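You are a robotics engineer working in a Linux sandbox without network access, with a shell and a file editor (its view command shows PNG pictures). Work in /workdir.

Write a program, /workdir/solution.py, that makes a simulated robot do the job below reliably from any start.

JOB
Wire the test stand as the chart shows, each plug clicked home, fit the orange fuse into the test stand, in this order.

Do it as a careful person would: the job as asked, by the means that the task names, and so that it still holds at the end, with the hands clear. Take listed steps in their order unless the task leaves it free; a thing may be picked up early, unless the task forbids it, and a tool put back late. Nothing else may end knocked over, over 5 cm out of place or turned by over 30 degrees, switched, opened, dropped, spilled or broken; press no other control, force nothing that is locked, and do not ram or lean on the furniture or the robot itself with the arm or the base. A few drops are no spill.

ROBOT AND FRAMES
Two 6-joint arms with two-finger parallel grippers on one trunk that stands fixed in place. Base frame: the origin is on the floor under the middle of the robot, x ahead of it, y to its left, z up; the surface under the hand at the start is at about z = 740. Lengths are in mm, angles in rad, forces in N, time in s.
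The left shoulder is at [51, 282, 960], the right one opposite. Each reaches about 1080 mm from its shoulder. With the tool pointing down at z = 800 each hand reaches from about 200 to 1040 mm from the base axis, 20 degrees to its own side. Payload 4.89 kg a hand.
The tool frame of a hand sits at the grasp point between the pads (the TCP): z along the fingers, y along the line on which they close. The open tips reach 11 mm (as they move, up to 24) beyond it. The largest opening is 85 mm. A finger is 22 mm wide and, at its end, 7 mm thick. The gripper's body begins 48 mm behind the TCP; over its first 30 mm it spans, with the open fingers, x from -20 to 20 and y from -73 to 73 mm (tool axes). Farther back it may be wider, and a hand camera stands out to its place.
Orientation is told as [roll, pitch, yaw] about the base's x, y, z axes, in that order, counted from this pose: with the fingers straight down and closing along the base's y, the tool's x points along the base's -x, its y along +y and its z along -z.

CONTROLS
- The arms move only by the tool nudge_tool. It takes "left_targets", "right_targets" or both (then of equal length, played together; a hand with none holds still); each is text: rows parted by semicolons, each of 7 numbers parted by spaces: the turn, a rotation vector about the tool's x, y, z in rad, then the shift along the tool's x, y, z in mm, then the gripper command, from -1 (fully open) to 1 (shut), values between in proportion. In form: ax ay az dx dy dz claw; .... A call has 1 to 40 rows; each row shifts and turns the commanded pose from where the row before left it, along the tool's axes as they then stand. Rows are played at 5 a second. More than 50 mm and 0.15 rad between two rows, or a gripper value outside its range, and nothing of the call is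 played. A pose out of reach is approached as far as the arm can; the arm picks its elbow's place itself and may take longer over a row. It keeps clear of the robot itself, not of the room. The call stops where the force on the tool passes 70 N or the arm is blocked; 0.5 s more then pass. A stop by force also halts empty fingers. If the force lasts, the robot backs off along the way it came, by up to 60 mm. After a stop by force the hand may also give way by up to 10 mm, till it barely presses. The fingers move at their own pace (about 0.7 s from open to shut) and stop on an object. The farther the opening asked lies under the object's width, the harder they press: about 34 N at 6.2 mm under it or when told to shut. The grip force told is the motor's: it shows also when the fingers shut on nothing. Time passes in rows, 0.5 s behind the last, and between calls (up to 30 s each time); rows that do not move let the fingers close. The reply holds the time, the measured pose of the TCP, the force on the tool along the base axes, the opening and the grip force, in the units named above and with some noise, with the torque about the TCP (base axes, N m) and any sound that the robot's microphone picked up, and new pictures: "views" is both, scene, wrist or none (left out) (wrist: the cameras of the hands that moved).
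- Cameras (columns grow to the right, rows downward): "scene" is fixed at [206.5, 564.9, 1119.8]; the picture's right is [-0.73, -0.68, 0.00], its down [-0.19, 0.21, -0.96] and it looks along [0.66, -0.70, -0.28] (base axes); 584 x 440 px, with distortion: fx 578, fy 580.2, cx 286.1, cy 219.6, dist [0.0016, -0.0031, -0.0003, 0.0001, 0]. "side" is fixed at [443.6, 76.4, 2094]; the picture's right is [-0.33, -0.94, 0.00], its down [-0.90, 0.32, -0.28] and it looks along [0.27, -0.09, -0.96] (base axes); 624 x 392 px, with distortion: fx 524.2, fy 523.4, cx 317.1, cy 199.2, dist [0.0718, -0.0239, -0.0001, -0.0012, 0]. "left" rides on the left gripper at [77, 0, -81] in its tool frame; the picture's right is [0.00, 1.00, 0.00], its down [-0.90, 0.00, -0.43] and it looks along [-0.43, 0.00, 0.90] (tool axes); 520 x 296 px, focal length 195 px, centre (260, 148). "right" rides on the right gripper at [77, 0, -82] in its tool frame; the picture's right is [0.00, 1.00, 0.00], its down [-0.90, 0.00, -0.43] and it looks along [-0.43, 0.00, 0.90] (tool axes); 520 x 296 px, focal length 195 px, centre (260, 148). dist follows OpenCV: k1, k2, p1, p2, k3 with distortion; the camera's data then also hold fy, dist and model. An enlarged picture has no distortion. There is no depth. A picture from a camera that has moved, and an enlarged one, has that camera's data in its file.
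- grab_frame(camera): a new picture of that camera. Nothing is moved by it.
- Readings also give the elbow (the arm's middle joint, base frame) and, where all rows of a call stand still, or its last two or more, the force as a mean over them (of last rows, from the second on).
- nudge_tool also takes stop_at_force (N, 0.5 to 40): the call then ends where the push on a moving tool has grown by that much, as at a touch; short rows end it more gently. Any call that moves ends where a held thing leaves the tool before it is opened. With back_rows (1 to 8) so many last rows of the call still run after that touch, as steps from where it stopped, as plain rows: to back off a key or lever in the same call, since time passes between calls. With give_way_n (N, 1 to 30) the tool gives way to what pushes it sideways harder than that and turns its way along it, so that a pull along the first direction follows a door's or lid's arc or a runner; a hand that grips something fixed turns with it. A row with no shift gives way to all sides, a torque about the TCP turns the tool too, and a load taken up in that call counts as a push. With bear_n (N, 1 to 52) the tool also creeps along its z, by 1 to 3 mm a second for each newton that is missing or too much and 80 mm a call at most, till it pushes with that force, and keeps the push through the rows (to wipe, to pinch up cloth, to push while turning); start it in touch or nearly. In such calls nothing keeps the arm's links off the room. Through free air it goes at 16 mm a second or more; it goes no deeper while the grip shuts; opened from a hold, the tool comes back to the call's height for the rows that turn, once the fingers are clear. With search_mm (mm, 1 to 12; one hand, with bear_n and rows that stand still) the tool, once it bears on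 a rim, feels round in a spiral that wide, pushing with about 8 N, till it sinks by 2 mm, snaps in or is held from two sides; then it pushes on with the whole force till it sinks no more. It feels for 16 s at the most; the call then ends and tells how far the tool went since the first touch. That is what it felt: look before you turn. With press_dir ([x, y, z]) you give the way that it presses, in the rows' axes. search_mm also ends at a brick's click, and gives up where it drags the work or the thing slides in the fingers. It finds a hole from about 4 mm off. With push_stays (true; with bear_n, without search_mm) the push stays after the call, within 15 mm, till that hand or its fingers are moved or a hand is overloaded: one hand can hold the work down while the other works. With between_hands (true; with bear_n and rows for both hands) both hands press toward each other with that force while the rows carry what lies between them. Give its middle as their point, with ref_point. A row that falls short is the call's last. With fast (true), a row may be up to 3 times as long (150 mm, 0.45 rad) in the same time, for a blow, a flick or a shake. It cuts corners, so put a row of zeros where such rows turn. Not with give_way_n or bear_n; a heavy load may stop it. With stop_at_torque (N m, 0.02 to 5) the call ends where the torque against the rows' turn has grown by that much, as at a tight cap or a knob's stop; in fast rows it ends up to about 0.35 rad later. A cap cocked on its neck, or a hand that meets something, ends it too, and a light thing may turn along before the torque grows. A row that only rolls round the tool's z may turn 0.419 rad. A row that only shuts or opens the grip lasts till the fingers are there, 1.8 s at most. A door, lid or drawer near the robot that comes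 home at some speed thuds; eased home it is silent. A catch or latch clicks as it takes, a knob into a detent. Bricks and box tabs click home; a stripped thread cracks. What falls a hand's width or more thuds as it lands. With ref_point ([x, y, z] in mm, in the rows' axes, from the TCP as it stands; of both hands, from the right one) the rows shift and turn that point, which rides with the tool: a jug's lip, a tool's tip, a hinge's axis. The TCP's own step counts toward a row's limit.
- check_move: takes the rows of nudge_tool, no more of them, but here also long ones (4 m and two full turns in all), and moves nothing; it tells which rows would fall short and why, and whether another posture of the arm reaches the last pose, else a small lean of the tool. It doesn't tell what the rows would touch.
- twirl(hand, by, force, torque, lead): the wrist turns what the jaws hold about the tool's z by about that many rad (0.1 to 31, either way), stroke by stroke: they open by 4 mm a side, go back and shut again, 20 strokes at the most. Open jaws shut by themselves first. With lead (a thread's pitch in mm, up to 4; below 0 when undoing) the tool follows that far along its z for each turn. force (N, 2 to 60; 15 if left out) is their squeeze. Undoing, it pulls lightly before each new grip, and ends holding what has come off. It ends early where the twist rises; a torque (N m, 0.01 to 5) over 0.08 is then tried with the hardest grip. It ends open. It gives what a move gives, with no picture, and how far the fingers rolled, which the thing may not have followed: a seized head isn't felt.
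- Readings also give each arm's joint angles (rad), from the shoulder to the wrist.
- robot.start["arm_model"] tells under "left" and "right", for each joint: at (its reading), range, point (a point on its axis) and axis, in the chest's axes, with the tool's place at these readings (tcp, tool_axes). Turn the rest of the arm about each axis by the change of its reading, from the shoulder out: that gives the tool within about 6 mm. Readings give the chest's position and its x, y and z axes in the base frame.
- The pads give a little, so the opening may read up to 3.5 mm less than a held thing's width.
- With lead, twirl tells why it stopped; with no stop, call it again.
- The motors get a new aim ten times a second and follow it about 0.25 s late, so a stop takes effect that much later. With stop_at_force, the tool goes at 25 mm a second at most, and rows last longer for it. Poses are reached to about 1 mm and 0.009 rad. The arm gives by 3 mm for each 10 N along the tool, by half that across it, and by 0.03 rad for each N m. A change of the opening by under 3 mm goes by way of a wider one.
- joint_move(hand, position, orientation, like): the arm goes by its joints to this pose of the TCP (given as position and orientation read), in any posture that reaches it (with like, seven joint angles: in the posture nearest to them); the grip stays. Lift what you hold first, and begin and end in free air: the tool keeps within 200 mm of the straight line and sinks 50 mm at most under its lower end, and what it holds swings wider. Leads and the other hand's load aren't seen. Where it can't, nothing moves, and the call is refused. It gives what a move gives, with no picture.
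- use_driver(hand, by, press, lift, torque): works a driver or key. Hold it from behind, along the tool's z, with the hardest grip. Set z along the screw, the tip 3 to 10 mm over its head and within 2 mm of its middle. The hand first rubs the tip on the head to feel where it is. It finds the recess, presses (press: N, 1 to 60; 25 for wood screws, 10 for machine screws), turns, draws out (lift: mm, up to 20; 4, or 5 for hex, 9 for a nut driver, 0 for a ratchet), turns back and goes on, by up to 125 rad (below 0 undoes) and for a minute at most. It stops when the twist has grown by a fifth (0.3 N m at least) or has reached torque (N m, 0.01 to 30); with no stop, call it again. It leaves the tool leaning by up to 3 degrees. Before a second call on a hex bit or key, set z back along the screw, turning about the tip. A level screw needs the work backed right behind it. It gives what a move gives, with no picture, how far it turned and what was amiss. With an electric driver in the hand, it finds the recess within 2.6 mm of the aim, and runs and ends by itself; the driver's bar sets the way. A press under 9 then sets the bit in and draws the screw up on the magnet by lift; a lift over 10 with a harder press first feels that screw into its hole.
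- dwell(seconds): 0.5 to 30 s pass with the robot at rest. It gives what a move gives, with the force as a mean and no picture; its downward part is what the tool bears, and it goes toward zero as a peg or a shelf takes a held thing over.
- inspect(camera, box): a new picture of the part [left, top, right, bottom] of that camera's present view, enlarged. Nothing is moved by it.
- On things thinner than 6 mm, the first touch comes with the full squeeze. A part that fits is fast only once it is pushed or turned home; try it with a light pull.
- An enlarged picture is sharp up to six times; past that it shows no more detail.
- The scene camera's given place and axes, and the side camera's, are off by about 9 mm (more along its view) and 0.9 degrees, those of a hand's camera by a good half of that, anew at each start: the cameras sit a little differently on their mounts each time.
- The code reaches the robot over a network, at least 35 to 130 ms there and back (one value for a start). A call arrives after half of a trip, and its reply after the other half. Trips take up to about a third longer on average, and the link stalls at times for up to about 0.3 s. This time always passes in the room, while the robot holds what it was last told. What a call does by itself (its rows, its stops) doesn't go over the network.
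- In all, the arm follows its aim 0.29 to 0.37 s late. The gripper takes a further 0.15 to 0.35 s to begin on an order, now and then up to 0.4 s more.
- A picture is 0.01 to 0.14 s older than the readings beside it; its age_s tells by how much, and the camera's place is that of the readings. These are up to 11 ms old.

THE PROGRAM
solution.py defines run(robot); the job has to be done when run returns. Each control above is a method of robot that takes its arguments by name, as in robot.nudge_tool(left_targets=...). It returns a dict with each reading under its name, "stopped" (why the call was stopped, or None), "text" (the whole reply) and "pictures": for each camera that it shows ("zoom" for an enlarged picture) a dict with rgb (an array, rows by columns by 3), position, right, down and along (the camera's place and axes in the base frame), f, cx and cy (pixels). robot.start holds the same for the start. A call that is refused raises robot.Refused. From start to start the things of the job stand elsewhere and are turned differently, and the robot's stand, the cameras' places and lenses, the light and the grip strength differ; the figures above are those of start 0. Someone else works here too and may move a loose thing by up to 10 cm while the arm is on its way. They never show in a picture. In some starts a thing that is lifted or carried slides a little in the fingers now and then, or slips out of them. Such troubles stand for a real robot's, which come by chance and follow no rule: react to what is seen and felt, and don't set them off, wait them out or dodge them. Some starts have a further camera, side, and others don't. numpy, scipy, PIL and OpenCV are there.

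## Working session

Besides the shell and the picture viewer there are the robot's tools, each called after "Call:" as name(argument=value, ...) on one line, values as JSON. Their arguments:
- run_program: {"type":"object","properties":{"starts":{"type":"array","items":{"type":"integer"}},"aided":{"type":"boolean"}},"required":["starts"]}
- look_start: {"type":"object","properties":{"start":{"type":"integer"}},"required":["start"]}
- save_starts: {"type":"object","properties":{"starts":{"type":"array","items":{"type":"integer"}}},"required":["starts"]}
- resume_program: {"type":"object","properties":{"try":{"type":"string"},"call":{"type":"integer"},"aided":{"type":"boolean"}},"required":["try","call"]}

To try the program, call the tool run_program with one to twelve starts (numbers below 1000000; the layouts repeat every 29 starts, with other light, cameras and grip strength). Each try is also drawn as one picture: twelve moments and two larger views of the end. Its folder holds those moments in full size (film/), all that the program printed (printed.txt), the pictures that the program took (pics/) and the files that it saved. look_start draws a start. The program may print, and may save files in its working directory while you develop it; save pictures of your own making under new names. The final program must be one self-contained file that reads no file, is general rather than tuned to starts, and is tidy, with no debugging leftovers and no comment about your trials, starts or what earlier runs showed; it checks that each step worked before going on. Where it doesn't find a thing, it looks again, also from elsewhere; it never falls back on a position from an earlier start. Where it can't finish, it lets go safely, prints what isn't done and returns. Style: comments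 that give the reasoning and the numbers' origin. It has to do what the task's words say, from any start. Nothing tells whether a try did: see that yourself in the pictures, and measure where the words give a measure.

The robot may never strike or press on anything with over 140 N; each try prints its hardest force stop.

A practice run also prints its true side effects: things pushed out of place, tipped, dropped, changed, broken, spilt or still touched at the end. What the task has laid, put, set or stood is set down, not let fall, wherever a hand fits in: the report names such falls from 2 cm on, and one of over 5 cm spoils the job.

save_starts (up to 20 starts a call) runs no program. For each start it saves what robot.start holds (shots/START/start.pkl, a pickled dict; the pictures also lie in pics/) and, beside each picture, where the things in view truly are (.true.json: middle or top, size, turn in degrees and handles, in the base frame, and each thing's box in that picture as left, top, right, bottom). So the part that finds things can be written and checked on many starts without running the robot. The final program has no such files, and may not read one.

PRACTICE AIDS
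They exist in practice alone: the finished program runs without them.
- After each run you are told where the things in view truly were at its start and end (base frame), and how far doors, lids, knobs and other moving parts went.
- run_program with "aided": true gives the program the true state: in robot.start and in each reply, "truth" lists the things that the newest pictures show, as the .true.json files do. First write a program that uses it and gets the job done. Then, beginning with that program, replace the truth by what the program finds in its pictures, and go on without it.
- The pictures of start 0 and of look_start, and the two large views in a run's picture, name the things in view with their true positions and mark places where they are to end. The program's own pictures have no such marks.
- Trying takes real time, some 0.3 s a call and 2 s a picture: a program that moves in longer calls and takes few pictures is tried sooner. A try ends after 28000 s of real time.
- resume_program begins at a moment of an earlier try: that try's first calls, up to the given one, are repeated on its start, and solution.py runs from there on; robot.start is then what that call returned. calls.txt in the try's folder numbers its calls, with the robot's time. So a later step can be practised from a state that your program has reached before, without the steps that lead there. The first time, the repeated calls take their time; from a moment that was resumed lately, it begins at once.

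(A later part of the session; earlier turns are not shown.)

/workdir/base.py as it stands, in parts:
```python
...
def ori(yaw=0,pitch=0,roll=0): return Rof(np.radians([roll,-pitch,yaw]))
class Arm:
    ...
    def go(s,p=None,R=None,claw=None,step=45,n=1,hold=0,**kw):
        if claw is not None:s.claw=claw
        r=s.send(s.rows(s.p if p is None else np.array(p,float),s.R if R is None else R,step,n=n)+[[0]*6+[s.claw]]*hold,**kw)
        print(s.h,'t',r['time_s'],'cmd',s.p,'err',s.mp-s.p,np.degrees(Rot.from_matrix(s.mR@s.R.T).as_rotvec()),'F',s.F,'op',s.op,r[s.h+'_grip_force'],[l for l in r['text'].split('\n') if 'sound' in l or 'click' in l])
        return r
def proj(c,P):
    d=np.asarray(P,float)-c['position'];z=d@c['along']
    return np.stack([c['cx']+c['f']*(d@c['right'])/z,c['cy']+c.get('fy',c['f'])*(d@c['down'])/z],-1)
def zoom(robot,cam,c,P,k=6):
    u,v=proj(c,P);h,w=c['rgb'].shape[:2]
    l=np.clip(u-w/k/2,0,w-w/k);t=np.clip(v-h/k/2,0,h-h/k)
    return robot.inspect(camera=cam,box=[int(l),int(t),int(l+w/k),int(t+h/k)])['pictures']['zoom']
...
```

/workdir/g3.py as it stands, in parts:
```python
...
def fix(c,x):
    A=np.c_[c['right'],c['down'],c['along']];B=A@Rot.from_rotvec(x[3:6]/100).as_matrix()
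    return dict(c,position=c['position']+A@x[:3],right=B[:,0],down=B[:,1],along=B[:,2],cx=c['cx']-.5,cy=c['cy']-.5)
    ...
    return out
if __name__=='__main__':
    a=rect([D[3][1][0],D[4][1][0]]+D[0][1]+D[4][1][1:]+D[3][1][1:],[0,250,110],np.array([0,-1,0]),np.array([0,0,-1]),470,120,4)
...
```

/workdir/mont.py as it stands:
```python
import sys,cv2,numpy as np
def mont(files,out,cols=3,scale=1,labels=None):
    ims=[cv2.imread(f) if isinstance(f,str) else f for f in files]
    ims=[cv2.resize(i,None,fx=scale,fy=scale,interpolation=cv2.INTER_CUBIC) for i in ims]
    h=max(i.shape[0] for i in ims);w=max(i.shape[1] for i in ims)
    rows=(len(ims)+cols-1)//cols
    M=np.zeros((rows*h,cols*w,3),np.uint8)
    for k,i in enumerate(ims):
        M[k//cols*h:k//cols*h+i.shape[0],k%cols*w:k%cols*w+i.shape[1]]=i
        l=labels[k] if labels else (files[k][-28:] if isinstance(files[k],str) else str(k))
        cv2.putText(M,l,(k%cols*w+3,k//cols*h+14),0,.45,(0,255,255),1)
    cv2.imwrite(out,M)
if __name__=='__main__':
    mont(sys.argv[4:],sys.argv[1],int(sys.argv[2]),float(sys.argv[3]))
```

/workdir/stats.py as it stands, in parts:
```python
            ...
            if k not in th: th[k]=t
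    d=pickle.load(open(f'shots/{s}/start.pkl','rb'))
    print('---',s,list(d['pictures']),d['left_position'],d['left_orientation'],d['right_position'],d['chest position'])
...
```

View /workdir/v/a.png

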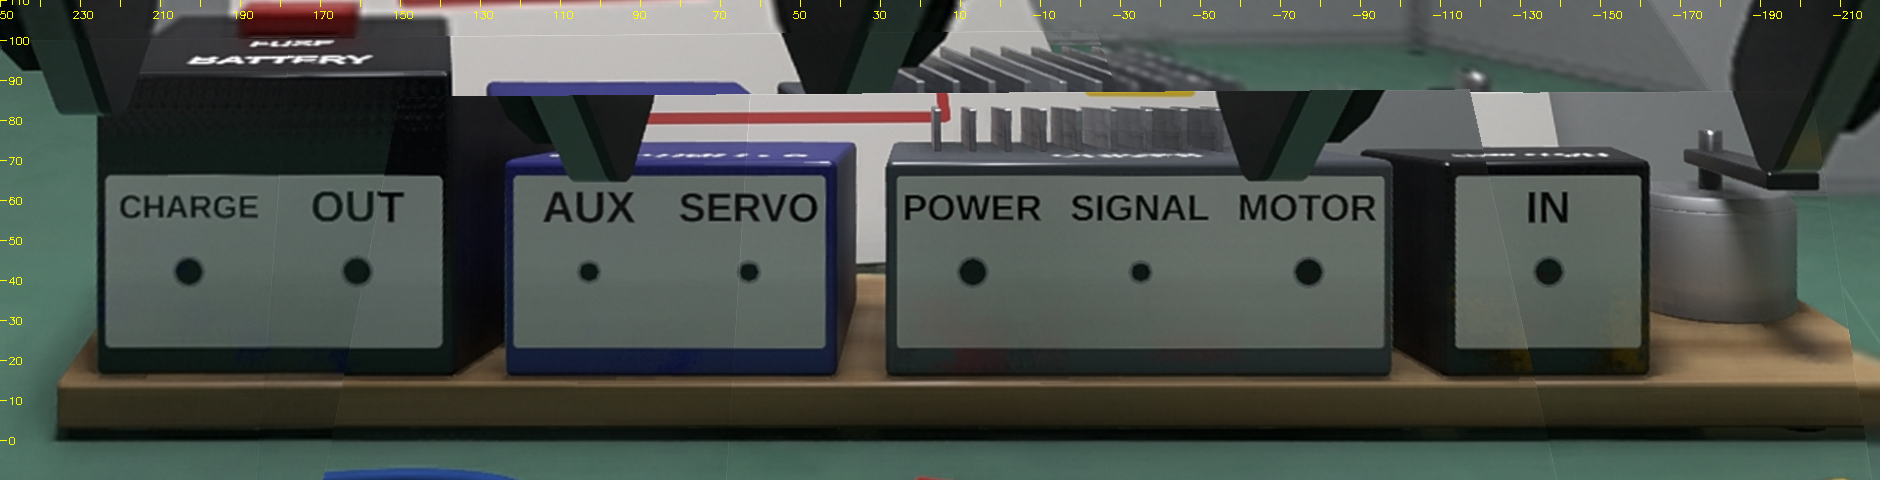

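View /workdir/v/b.png

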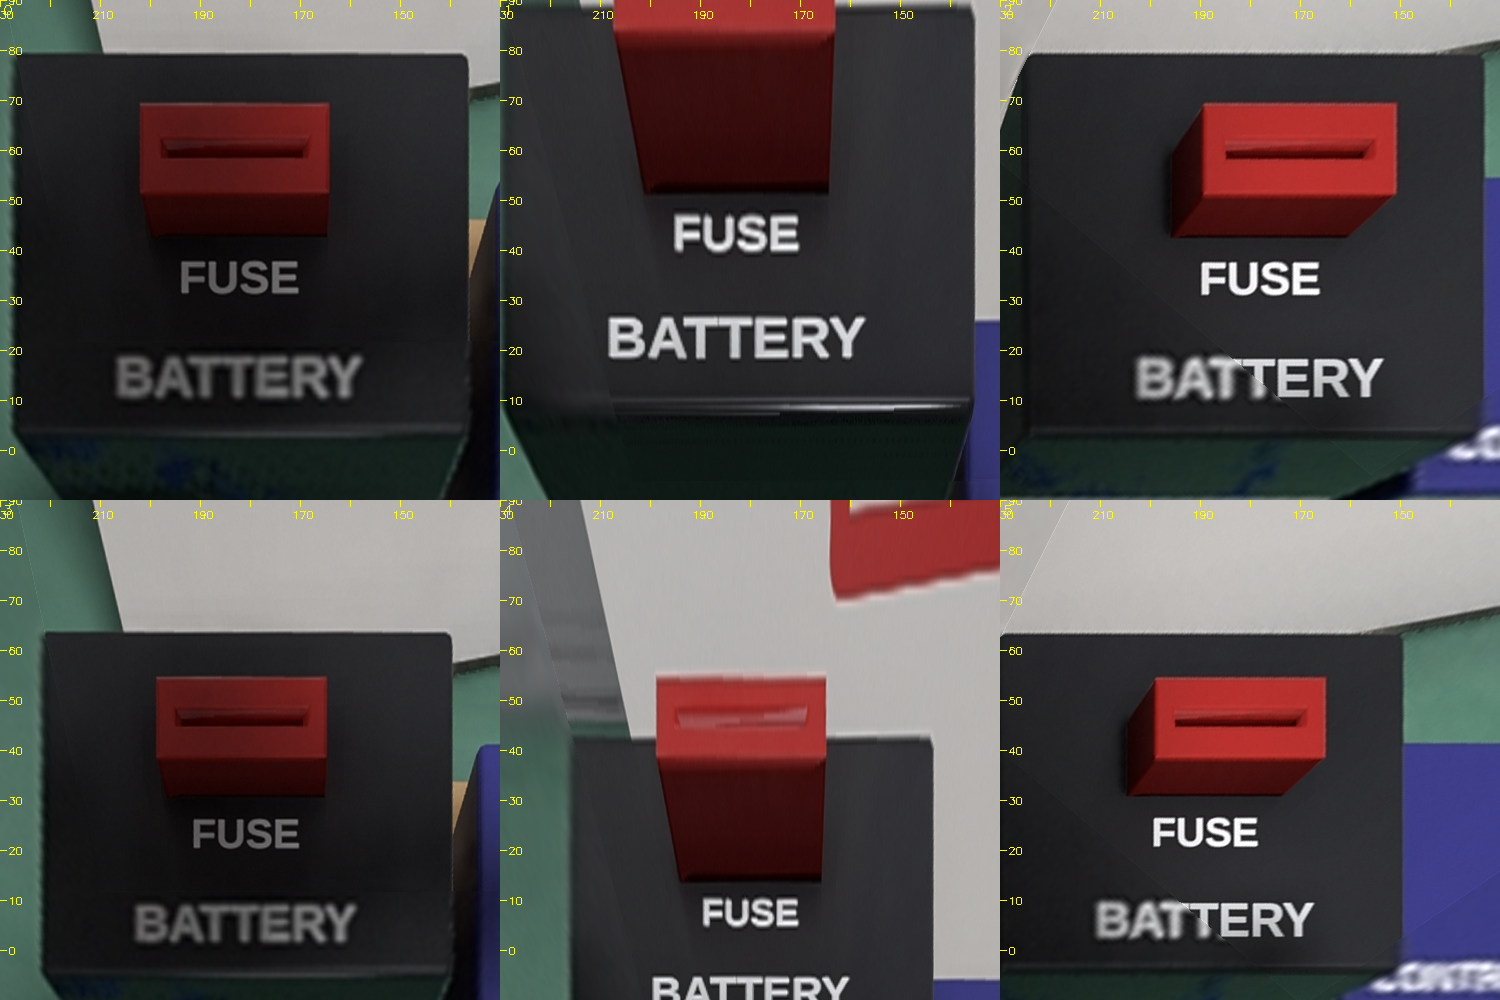

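```bash
cd /workdir; cat > g4.py <<'E'
from g3 import *
import json
from mont import mont
def load(f):
    c={k:(np.array(v) if isinstance(v,list) else v) for k,v in json.load(open(f+'.json')).items()};c['rgb']=cv2.imread(f+'.png')[...,::-1].copy();return c
def top(c,P,yaw,w=70,h=70,s=9):
    U,V=np.meshgrid(np.arange(w*s)/s-w/2,h/2-np.arange(h*s)/s)
    a=np.radians(yaw);e=np.array([np.cos(a),np.sin(a),0]);n=np.array([-e[1],e[0],0])
    uv=proj(fix(c,x),np.array(P)+U[...,None]*e+V[...,None]*n).astype(np.float32)
    out=cv2.remap(c['rgb'],uv[...,0],uv[...,1],cv2.INTER_CUBIC)[...,::-1].copy()
    for u in range(0,w,5):
        cv2.line(out,(u*s,h*s//2-100),(u*s,h*s//2-90),(0,255,255),1);cv2.putText(out,str(u-w//2),(u*s-8,h*s//2-105),0,.35,(0,255,255),1)
        cv2.line(out,(0,u*s),(10,u*s),(0,255,255),1);cv2.putText(out,str(h//2-u),(12,u*s+4),0,.35,(0,255,255),1)
    return out
if __name__=='__main__':
  p='runs/003_start0/pics/'
  mont([top(load(p+'005_zoom'),[764,-57,746.5],68),top(load(p+'022_zoom'),[764,-57,746.5],68),top(load(p+'012_zoom'),[747,190,746.5],108),top(load(p+'013_left'),[786,199,746.5],101),top(load(p+'015_zoom'),[863,244,757.5],-96),top(load(p+'015_zoom'),[863,244,752.5],-96)],'v/a.png',3)
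E
python3 g4.py
```

```text
(no output)
```

View /workdir/v/a.png

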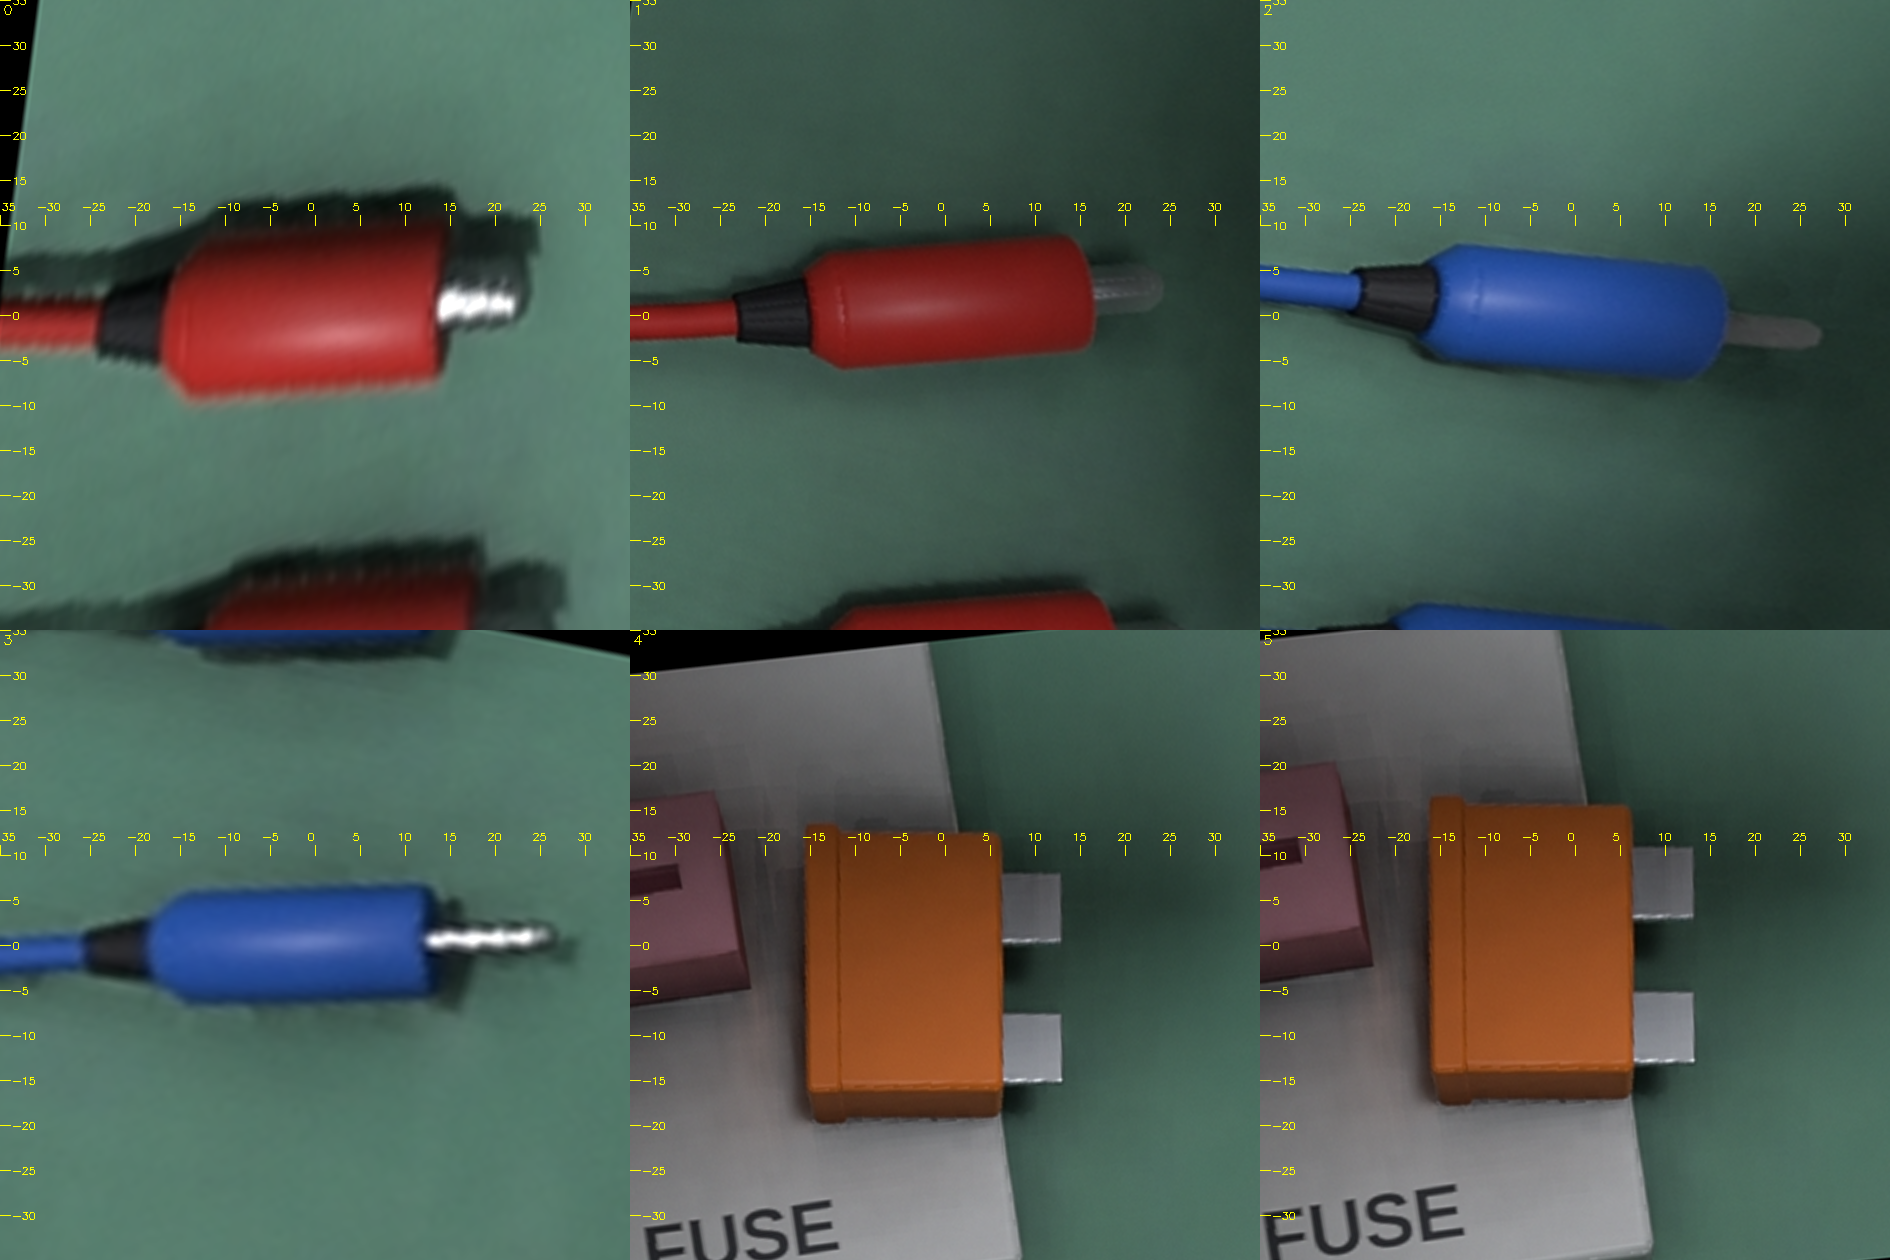

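```bash
cd /workdir; python3 - <<'E'
s=open('base.py').read()
s=s.replace("""[l for l in r['text'].split('\\n') if 'sound' in l or 'click' in l])""","""extra(r))""")
s+='''
def extra(r): return [l for l in r['text'].split('\\n') if not l.startswith(('time_s','left_','right_','chest','left joints','right joints'))]
def hv(a): return np.array([np.cos(np.radians(a)),np.sin(np.radians(a)),0])
UP=np.array([0,0,1.])
def cl(w): return 1-2*w/85
'''
open('base.py','w').write(s)
E
cat > e1.py <<'E'
def run(robot):
    L=Arm(robot,'left');Rr=Arm(robot,'right')
    Rr.go([500,-450,1080],ori())
    L.go([700,0,800],ori(0,0),claw=cl(13))
    L.go([700,0,770])
    L.go([700,0,755],step=2,stop_at_force=3)
    L.go(hold=3)
    L.go([700,0,800],ori(0,20),claw=cl(30))
    L.go([700,0,775])
    L.go([700,0,755],step=2,stop_at_force=3)
    L.go(hold=3)
    L.go([700,0,800])
    def show(r): print([(t['name'][:3],t['centre'],t.get('yaw'),t.get('tilt')) for t in r['truth'] if 'plug' in t['name'] or 'stand' in t['name']])
    C=np.array([763,-56.5,746.5]);R=ori(71.5,20)
    tip=C+[0,0,-1.7];p=tip-24*R[:,2]
    L.go(p+[0,0,50],R)
    r=L.go(p+[0,0,8],views='wrist');zoom(robot,'left',r['pictures']['left'],C,4)
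    L.go(p,step=3)
    r=L.go(claw=1,views='wrist');zoom(robot,'left',r['pictures']['left'],C,4)
    off=L.mR.T@(C+24.3*hv(71.5)-L.mp);print('tip in tool',off)
    r=L.go(p+[0,0,36],views='both');zoom(robot,'left',r['pictures']['left'],C+[0,0,36],6);show(r)
    S=np.array([855.1,-69.1,782.1]);R=ori(0.2,20)
    r=L.go(S-R@off-[25,0,0],R,step=20,views='both');show(r)
    zoom(robot,'left',r['pictures']['left'],S-[45,0,0],6);zoom(robot,'scene',r['pictures']['scene'],S-[25,0,0],6)
    r=L.go(S-R@off-[4,0,0],R,step=10,hold=2)
    e=S-[4,0,0]-(L.mp+L.mR@off);print(e)
    r=L.go(L.p+e,hold=2,views='both');print(S-[4,0,0]-(L.mp+L.mR@off))
    zoom(robot,'left',r['pictures']['left'],S-[25,0,0],6);zoom(robot,'scene',r['pictures']['scene'],S-[25,0,0],6)
    for i in range(12):
        r=L.go(L.p+[1.5,0,0],hold=2);print('   tip',L.mp+L.mR@off-S,r['left_moment'])
        if abs(L.F[0])>25:break
    r=L.go(views='both');show(r);zoom(robot,'left',r['pictures']['left'],S-[15,0,0],6);zoom(robot,'scene',r['pictures']['scene'],S-[25,0,0],6)
    for i in range(4):
        r=L.go(L.p-[1.5,0,0],hold=2);print('   tip',L.mp+L.mR@off-S,r['left_moment'])
        if L.F[0]>3:break
    L.go(claw=cl(30))
    r=L.go(L.p+[-30,0,70],views='both');show(r);zoom(robot,'scene',r['pictures']['scene'],S-[25,0,0],4)
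E
cat base.py e1.py > solution.py
```

```text
(no output)
```

Call:
run_program(starts=[0], aided=true)

```text
start 0: the program ran to its end; ended at 54 s after 47 calls; force stops 0; side effects: none; picture: runs/005_start0/film.png
truly, at the start (base frame, mm): red patch lead middle [750.0, -165.0, 743.0]; red patch plug middle [764.0, -57.0, 746.0], turned 158.0 degrees; red patch plug middle [802.0, -69.0, 746.0], turned -13.0 degrees; blue patch lead middle [791.0, 89.0, 743.0]; blue patch plug middle [747.0, 190.0, 746.0], turned 18.0 degrees; blue patch plug middle [786.0, 199.0, 746.0], turned -169.0 degrees; yellow patch lead middle [817.0, -361.0, 743.0]; yellow patch plug middle [765.0, -266.0, 746.0], turned 180.0 degrees; yellow patch plug middle [803.0, -253.0, 746.0], turned -171.0 degrees; test stand middle [916.0, -76.0, 790.0], turned -90.0 degrees; orange fuse middle [863.0, 244.0, 753.0], turned 174.0 degrees; fuse board middle [868.0, 284.0, 748.0], turned -87.0 degrees
truly, at the end (base frame, mm): red patch lead middle [732.0, -102.0, 753.0]; red patch plug middle [841.0, -70.0, 782.0], turned -74.0 degrees; red patch plug middle [807.0, -66.0, 747.0], turned 138.0 degrees; blue patch lead middle [791.0, 89.0, 743.0]; blue patch plug middle [747.0, 190.0, 746.0], turned 18.0 degrees; blue patch plug middle [786.0, 199.0, 746.0], turned -169.0 degrees; yellow patch lead middle [817.0, -361.0, 743.0]; yellow patch plug middle [765.0, -266.0, 746.0], turned 180.0 degrees; yellow patch plug middle [803.0, -253.0, 746.0], turned -171.0 degrees; test stand middle [916.0, -76.0, 790.0], turned -90.0 degrees; wiring chart middle [1143.0, -35.0, 873.0], turned -79.0 degrees; orange fuse middle [863.0, 244.0, 753.0], turned 174.0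 degrees; fuse board middle [868.0, 284.0, 748.0], turned -87.0 degrees
4.94 -1.46 -0.17] [-0.03, 0.12, -0.08]
left t 39.2 cmd [831.52 -69.3  802.47] err [-3.52 -0.8  -0.27] [ 0.16  0.18 -0.2 ] F [-6.2 -2.6 -1.8] op 13.0 33.9 []
   tip [ 5.6  -1.63 -0.24] [-0.05, 0.17, -0.07]
left t 40.5 cmd [833.02 -69.3  802.47] err [-4.32 -0.6  -0.07] [ 0.27  0.29 -0.1 ] F [-8.4 -0.2  0.6] op 13.0 33.4 []
   tip [ 6.26 -1.34 -0.1 ] [-0.04, 0.16, 0.0]
left t 42.0 cmd [834.52 -69.3  802.47] err [-5.22 -0.7  -0.17] [ 0.21  0.41 -0.12] F [-9.5 -1.5 -0.5] op 13.0 33.8 []
   tip [ 6.82 -1.47 -0.27] [-0.03, 0.22, -0.03]
left t 43.3 cmd [836.02 -69.3  802.47] err [-3.92 -0.8  -0.17] [ 0.16  0.23 -0.14] F [-8.8 -0.4  0.1] op 13.0 34.0 []
   tip [ 9.68 -1.6  -0.17] [-0.06, 0.15, 0.01]
left t 44.6 cmd [837.52 -69.3  802.47] err [-4.22 -0.6  -0.07] [ 0.16  0.29 -0.14] F [-9.  -1.2 -0.8] op 13.0 33.7 ['heard: snap']
   tip [10.86 -1.4  -0.1 ] [-0.02, 0.21, 0.0]
left t 45.5 cmd [837.52 -69.3  802.47] err [-4.22 -0.6  -0.07] [ 0.16  0.29 -0.14] F [-9.2 -2.2 -0.4] op 13.0 33.5 []
[('red', [841.0, -70.0, 782.0], -92.0, 90), ('red', [807.0, -66.0, 747.0], 138.0, 90), ('blu', [747.0, 190.0, 746.0], 18.0, 90), ('blu', [786.0, 199.0, 746.0], -169.0, 90), ('yel', [765.0, -266.0, 746.0], 180.0, 90), ('yel', [803.0, -253.0, 746.0], -171.0, 90), ('tes', [916.0, -76.0, 790.0], -90.0, 0)]
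left t 47.0 cmd [836.02 -69.3  802.47] err [-2.82 -0.5  -0.27] [ 0.05  0.12 -0.3 ] F [-6.5 -3.2 -0.2] op 13.0 33.3 []
   tip [10.82 -1.42 -0.2 ] [-0.06, 0.1, -0.06]
left t 48.3 cmd [834.52 -69.3  802.47] err [-1.42 -0.5  -0.37] [ 0.11 -0.23 -0.28] F [ 1.5 -2.8 -0.2] op 13.0 34.5 []
   tip [10.84 -1.39 -0.11] [-0.09, -0.05, -0.1]
left t 49.6 cmd [833.02 -69.3  802.47] err [ 0.08 -0.6  -0.47] [ 0.11 -0.34 -0.16] F [ 1.2 -2.9 -0.4] op 13.0 33.7 []
   tip [10.88 -1.43 -0.14] [-0.06, -0.04, -0.08]
left t 51.0 cmd [831.52 -69.3  802.47] err [ 1.48 -0.5  -0.57] [ 0.   -0.51 -0.2 ] F [ 6.2 -3.5 -0.4] op 13.0 34.1 []
   tip [10.84 -1.39 -0.14] [-0.1, -0.14, -0.1]
left t 52.7 cmd [831.52 -69.3  802.47] err [ 1.48 -0.5  -0.57] [ 0.   -0.51 -0.2 ] F [ 0.7 -0.3 -0.3] op 30.3 0.1 []
left t 53.8 cmd [801.52 -69.3  872.47] err [-1.22  1.1  -0.57] [-0.11 -0.11 -0.24] F [-0.2 -0.1 -0.3] op 30.3 0.1 []
[('red', [841.0, -70.0, 782.0], -74.0, 91), ('red', [807.0, -66.0, 747.0], 138.0, 90), ('blu', [747.0, 190.0, 746.0], 18.0, 90), ('blu', [786.0, 199.0, 746.0], -169.0, 90), ('yel', [765.0, -266.0, 746.0], 180.0, 90), ('yel', [803.0, -253.0, 746.0], -171.0, 90), ('tes', [916.0, -76.0, 790.0], -90.0, 0)]
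```

```bash
cd /workdir; cut -c1-230 runs/005_start0/printed.txt | head -42; python3 mont.py v/a.png 3 1.1 $(ls runs/005_start0/pics/*zoom.png) $(ls runs/005_start0/pics/*left.png | tail -n 2)
```

```text
right t 1.9 cmd [ 500. -450. 1080.] err [ 0.5  1.1 -2.4] [ 0.11 -0.11  0.  ] F [-0.3  0.8 -0.9] op 85.1 0.0 []
left t 4.4 cmd [700.   0. 800.] err [ 0.1 -0.6 -2.1] [-0.    0.17  0.11] F [ 0.3 -0.4  0.2] op 13.3 0.1 []
left t 5.3 cmd [700.   0. 770.] err [-0.8 -1.5 -0.9] [-0.23  0.11  0.11] F [-1.1  0.5  0.7] op 13.3 0.0 []
STOP stopped in row 5 (left hand): the force on the tool changed by as much as was asked; the commanded pose now lies on the row's line, as far along as the tool got
left t 6.9 cmd [700.4  -0.4 764.2] err [0. 0. 0.] [0. 0. 0.] F [ 0.9 -0.6  1. ] op 13.3 0.0 ["stopped in row 5 (left hand): the force on the tool changed by as much as was asked; the commanded pose now lies on the row's line, as f
left t 8.4 cmd [700.4  -0.4 764.2] err [0.1 0.  0. ] [0. 0. 0.] F [0.3 0.  0.3] op 13.3 0.0 []
left t 9.8 cmd [700.   0. 800.] err [0.  0.6 0.6] [ 0.27  0.   -0.02] F [ 0.2  0.1 -0.4] op 30.2 0.0 []
left t 10.7 cmd [700.   0. 775.] err [0.9 0.6 0.5] [ 0.16  0.   -0.06] F [ 0.5 -0.3 -1.4] op 30.2 0.1 []
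STOP stopped in row 7 (left hand): the force on the tool changed by as much as was asked; the commanded pose now lies on the row's line, as far along as the tool got
left t 12.9 cmd [700.2   0.3 766. ] err [0. 0. 0.] [0. 0. 0.] F [0.  0.1 0.7] op 30.2 0.1 ["stopped in row 7 (left hand): the force on the tool changed by as much as was asked; the commanded pose now lies on the row's line, as far
left t 14.4 cmd [700.2   0.3 766. ] err [-0.1  0.   0. ] [0. 0. 0.] F [0.1 0.2 0.8] op 30.2 0.0 []
left t 15.3 cmd [700.   0. 800.] err [-1.1  1.1 -0.8] [-0.   -0.11 -0.  ] F [-0.3 -0.1  0.2] op 30.2 0.0 []
left t 17.9 cmd [760.4  -64.28 817.35] err [-0.6  -0.02 -0.25] [-0.04 -0.1  -0.15] F [-0.4 -0.2 -0.4] op 30.2 0.0 []
left t 18.8 cmd [760.4  -64.28 775.35] err [-0.2  -0.42 -0.45] [-0.    0.   -0.22] F [ 0.  -0.3  0.1] op 30.2 0.0 []
left t 20.2 cmd [760.4  -64.28 767.35] err [-0.9   0.08 -0.45] [-0.15 -0.06 -0.26] F [0.  0.4 0.2] op 30.2 0.2 []
left t 21.5 cmd [760.4  -64.28 767.35] err [-0.9   0.08 -0.55] [-0.15 -0.06 -0.26] F [0.6 0.1 0.8] op 13.1 33.6 []
tip in tool [-23.86  -0.69  30.22]
left t 22.5 cmd [760.4  -64.28 803.35] err [-0.8  -1.02  0.05] [-0.15 -0.06 -0.26] F [ 0.5  0.5 -0.6] op 13.1 33.7 []
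[('red', [762.0, -57.0, 783.0], 8.0, 91), ('red', [802.0, -69.0, 747.0], 163.0, 90), ('blu', [747.0, 190.0, 746.0], 18.0, 90), ('blu', [786.0, 199.0, 746.0], -169.0, 90), ('yel', [765.0, -266.0, 746.0], 180.0, 90), ('yel', [803.0,
left t 25.1 cmd [797.34 -68.53 802.33] err [-1.64  0.73 -0.13] [ 0.16 -0.17 -0.03] F [-1.1  0.3 -0.2] op 13.1 33.9 []
[('red', [804.0, -68.0, 782.0], -51.0, 91), ('red', [806.0, -66.0, 747.0], 137.0, 90), ('blu', [747.0, 190.0, 746.0], 18.0, 90), ('blu', [786.0, 199.0, 746.0], -169.0, 90), ('yel', [765.0, -266.0, 746.0], 180.0, 90), ('yel', [803.
left t 27.0 cmd [818.34 -68.53 802.33] err [-1.24  0.73 -0.23] [ 0.16 -0.17 -0.03] F [0.  0.1 0.4] op 13.1 33.9 []
[ 1.18 -0.77  0.14]
left t 28.4 cmd [819.52 -69.3  802.47] err [-0.72  1.3  -0.37] [ 0.16 -0.17 -0.03] F [ 0.3 -0.4 -0.3] op 13.1 34.3 []
[-0.52 -0.57  0.14]
left t 29.8 cmd [821.02 -69.3  802.47] err [-0.52  1.3  -0.47] [ 0.16 -0.17 -0.03] F [-0.1  0.2 -0.4] op 13.1 34.3 []
   tip [-1.78  0.57 -0.24] [0.0, -0.02, 0.0]
left t 31.1 cmd [822.52 -69.3  802.47] err [-0.62  1.4  -0.17] [ 0.16 -0.17 -0.03] F [0.  0.5 0. ] op 13.1 33.5 []
   tip [-0.38  0.67  0.06] [-0.03, -0.02, 0.01]
left t 32.6 cmd [824.02 -69.3  802.47] err [-0.42  1.1  -0.17] [ 0.16 -0.17 -0.03] F [0.1 0.  0. ] op 13.1 33.9 []
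   tip [1.32 0.37 0.06] [0.03, 0.0, -0.02]
left t 33.9 cmd [825.52 -69.3  802.47] err [-0.62  0.8  -0.27] [ 0.16 -0.17 -0.03] F [-0.9 -0.7 -0.6] op 13.1 33.6 []
   tip [ 2.62  0.07 -0.04] [-0.02, 0.02, 0.0]
left t 35.2 cmd [827.02 -69.3  802.47] err [-1.72 -0.5  -0.57] [ 0.11 -0.11 -0.28] F [-2.5 -3.  -1.3] op 13.3 33.5 []
   tip [ 3.   -1.39 -0.37] [-0.06, 0.06, -0.1]
left t 36.5 cmd [828.52 -69.3  802.47] err [-2.32 -0.5  -0.27] [ 0.16  0.06 -0.14] F [-2.1 -2.3 -0.9] op 13.0 34.0 []
   tip [ 3.84 -1.3  -0.17] [-0.02, 0.11, -0.04]
left t 37.9 cmd [830.02 -69.3  802.47] err [-2.72 -0.6  -0.27] [ 0.11  0.06 -0.22] F [-4.3 -0.9  0. ] op 13.0 33.9 []
   tip [ 4.94 -1.46 -0.17] [-0.03, 0.12, -0.08]
left t 39.2 cmd [831.52 -69.3  802.47] err [-3.52 -0.8  -0.27] [ 0.16  0.18 -0.2 ] F [-6.2 -2.6 -1.8] op 13.0 33.9 []
   tip [ 5.6  -1.63 -0.24] [-0.05, 0.17, -0.07]
left t 40.5 cmd [833.02 -69.3  802.47] err [-4.32 -0.6  -0.07] [ 0.27  0.29 -0.1 ] F [-8.4 -0.2  0.6] op 13.0 33.4 []
```

View /workdir/v/a.png

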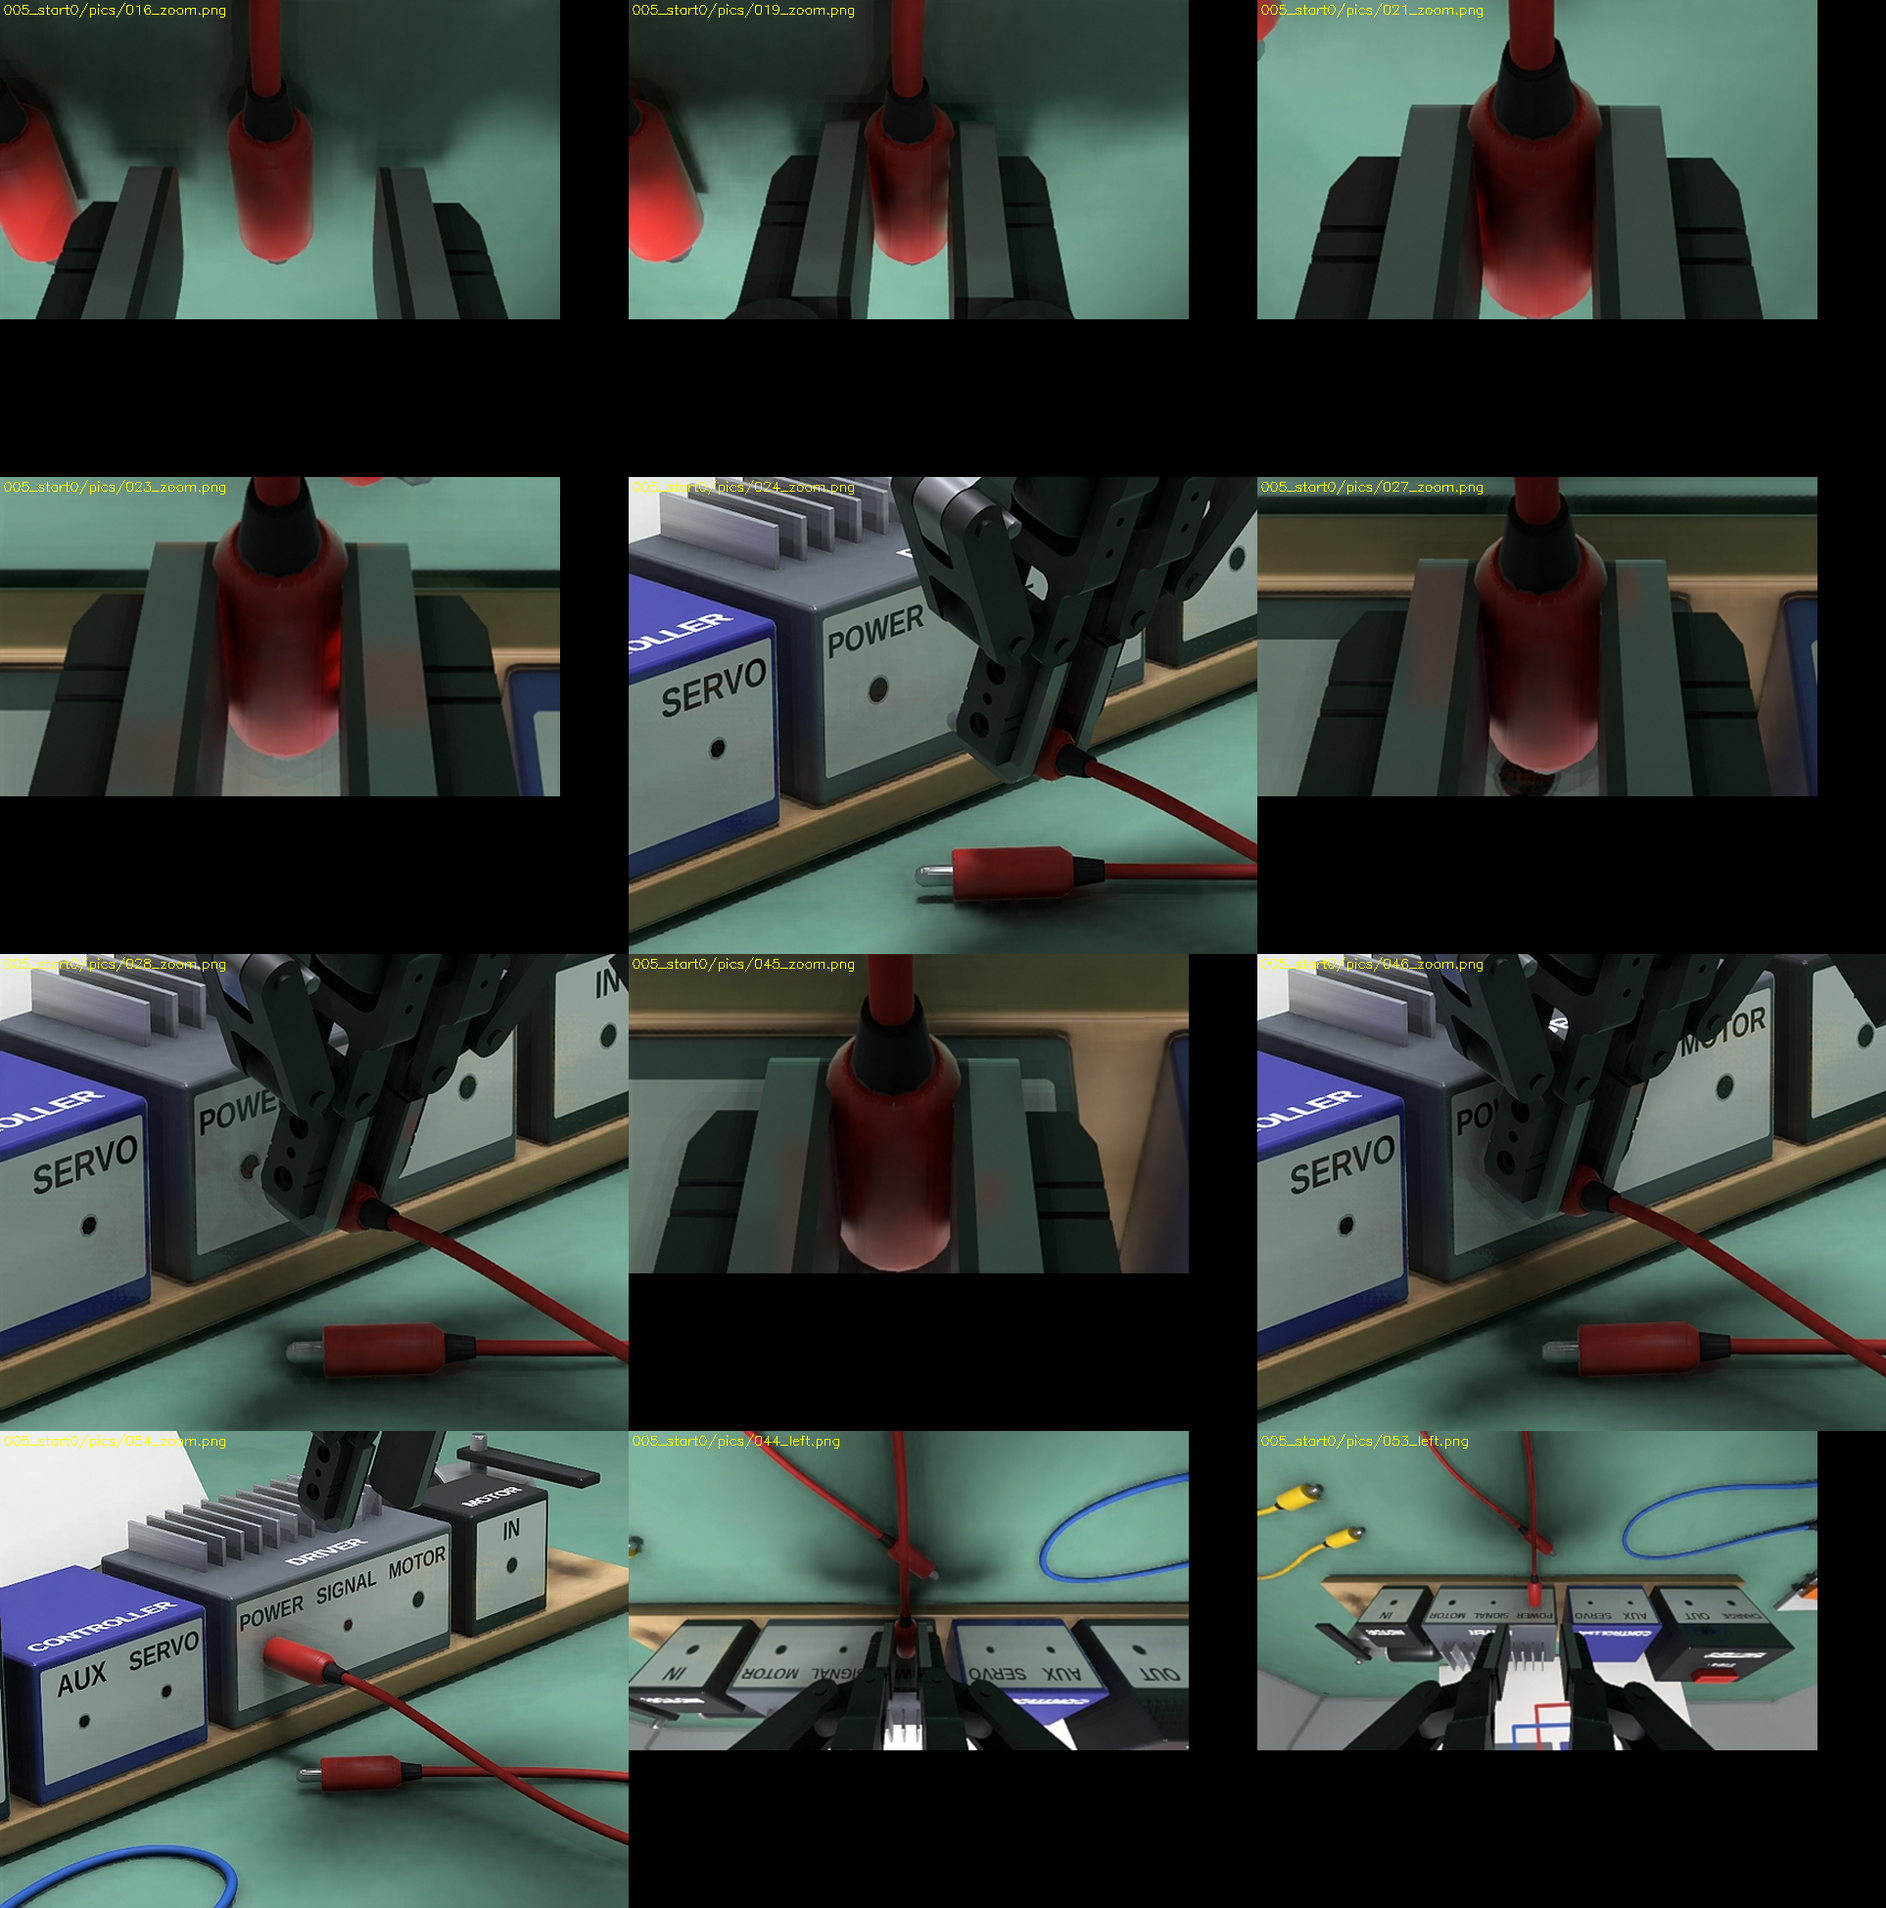

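```bash
cd /workdir; cat > g5.py <<'E'
from base import *
from mont import mont
import sys
def top(c,z=742,x0=450,x1=1300,y0=-800,y1=750,s=.4):
    X,Y=np.meshgrid(x1-np.arange(int((x1-x0)*s))/s,y1-np.arange(int((y1-y0)*s))/s,indexing='ij')
    P=np.stack([X,Y,X*0+z],-1);uv=proj(c,P).astype(np.float32)
    out=cv2.remap(c['rgb'],uv[...,0],uv[...,1],cv2.INTER_CUBIC)[...,::-1].copy()
    for x in range(500,x1,100): cv2.line(out,(0,int((x1-x)*s)),(8,int((x1-x)*s)),(0,255,255));cv2.putText(out,str(x),(10,int((x1-x)*s)+4),0,.35,(0,255,255))
    for y in range(-600,y1,200): cv2.line(out,(int((y1-y)*s),out.shape[0]-20),(int((y1-y)*s),out.shape[0]),(0,255,255));cv2.putText(out,str(y),(int((y1-y)*s)+2,out.shape[0]-5),0,.35,(0,255,255))
    return out
S=[0,5,7,8,9,10,12,14,18,20,23,25,27,28,4]
mont([top(pickle.load(open(f'shots/{s}/start.pkl','rb'))['pictures']['side']) for s in S],'v/a.png',3,labels=[str(s) for s in S])
E
python3 g5.py
```

```text
(no output)
```

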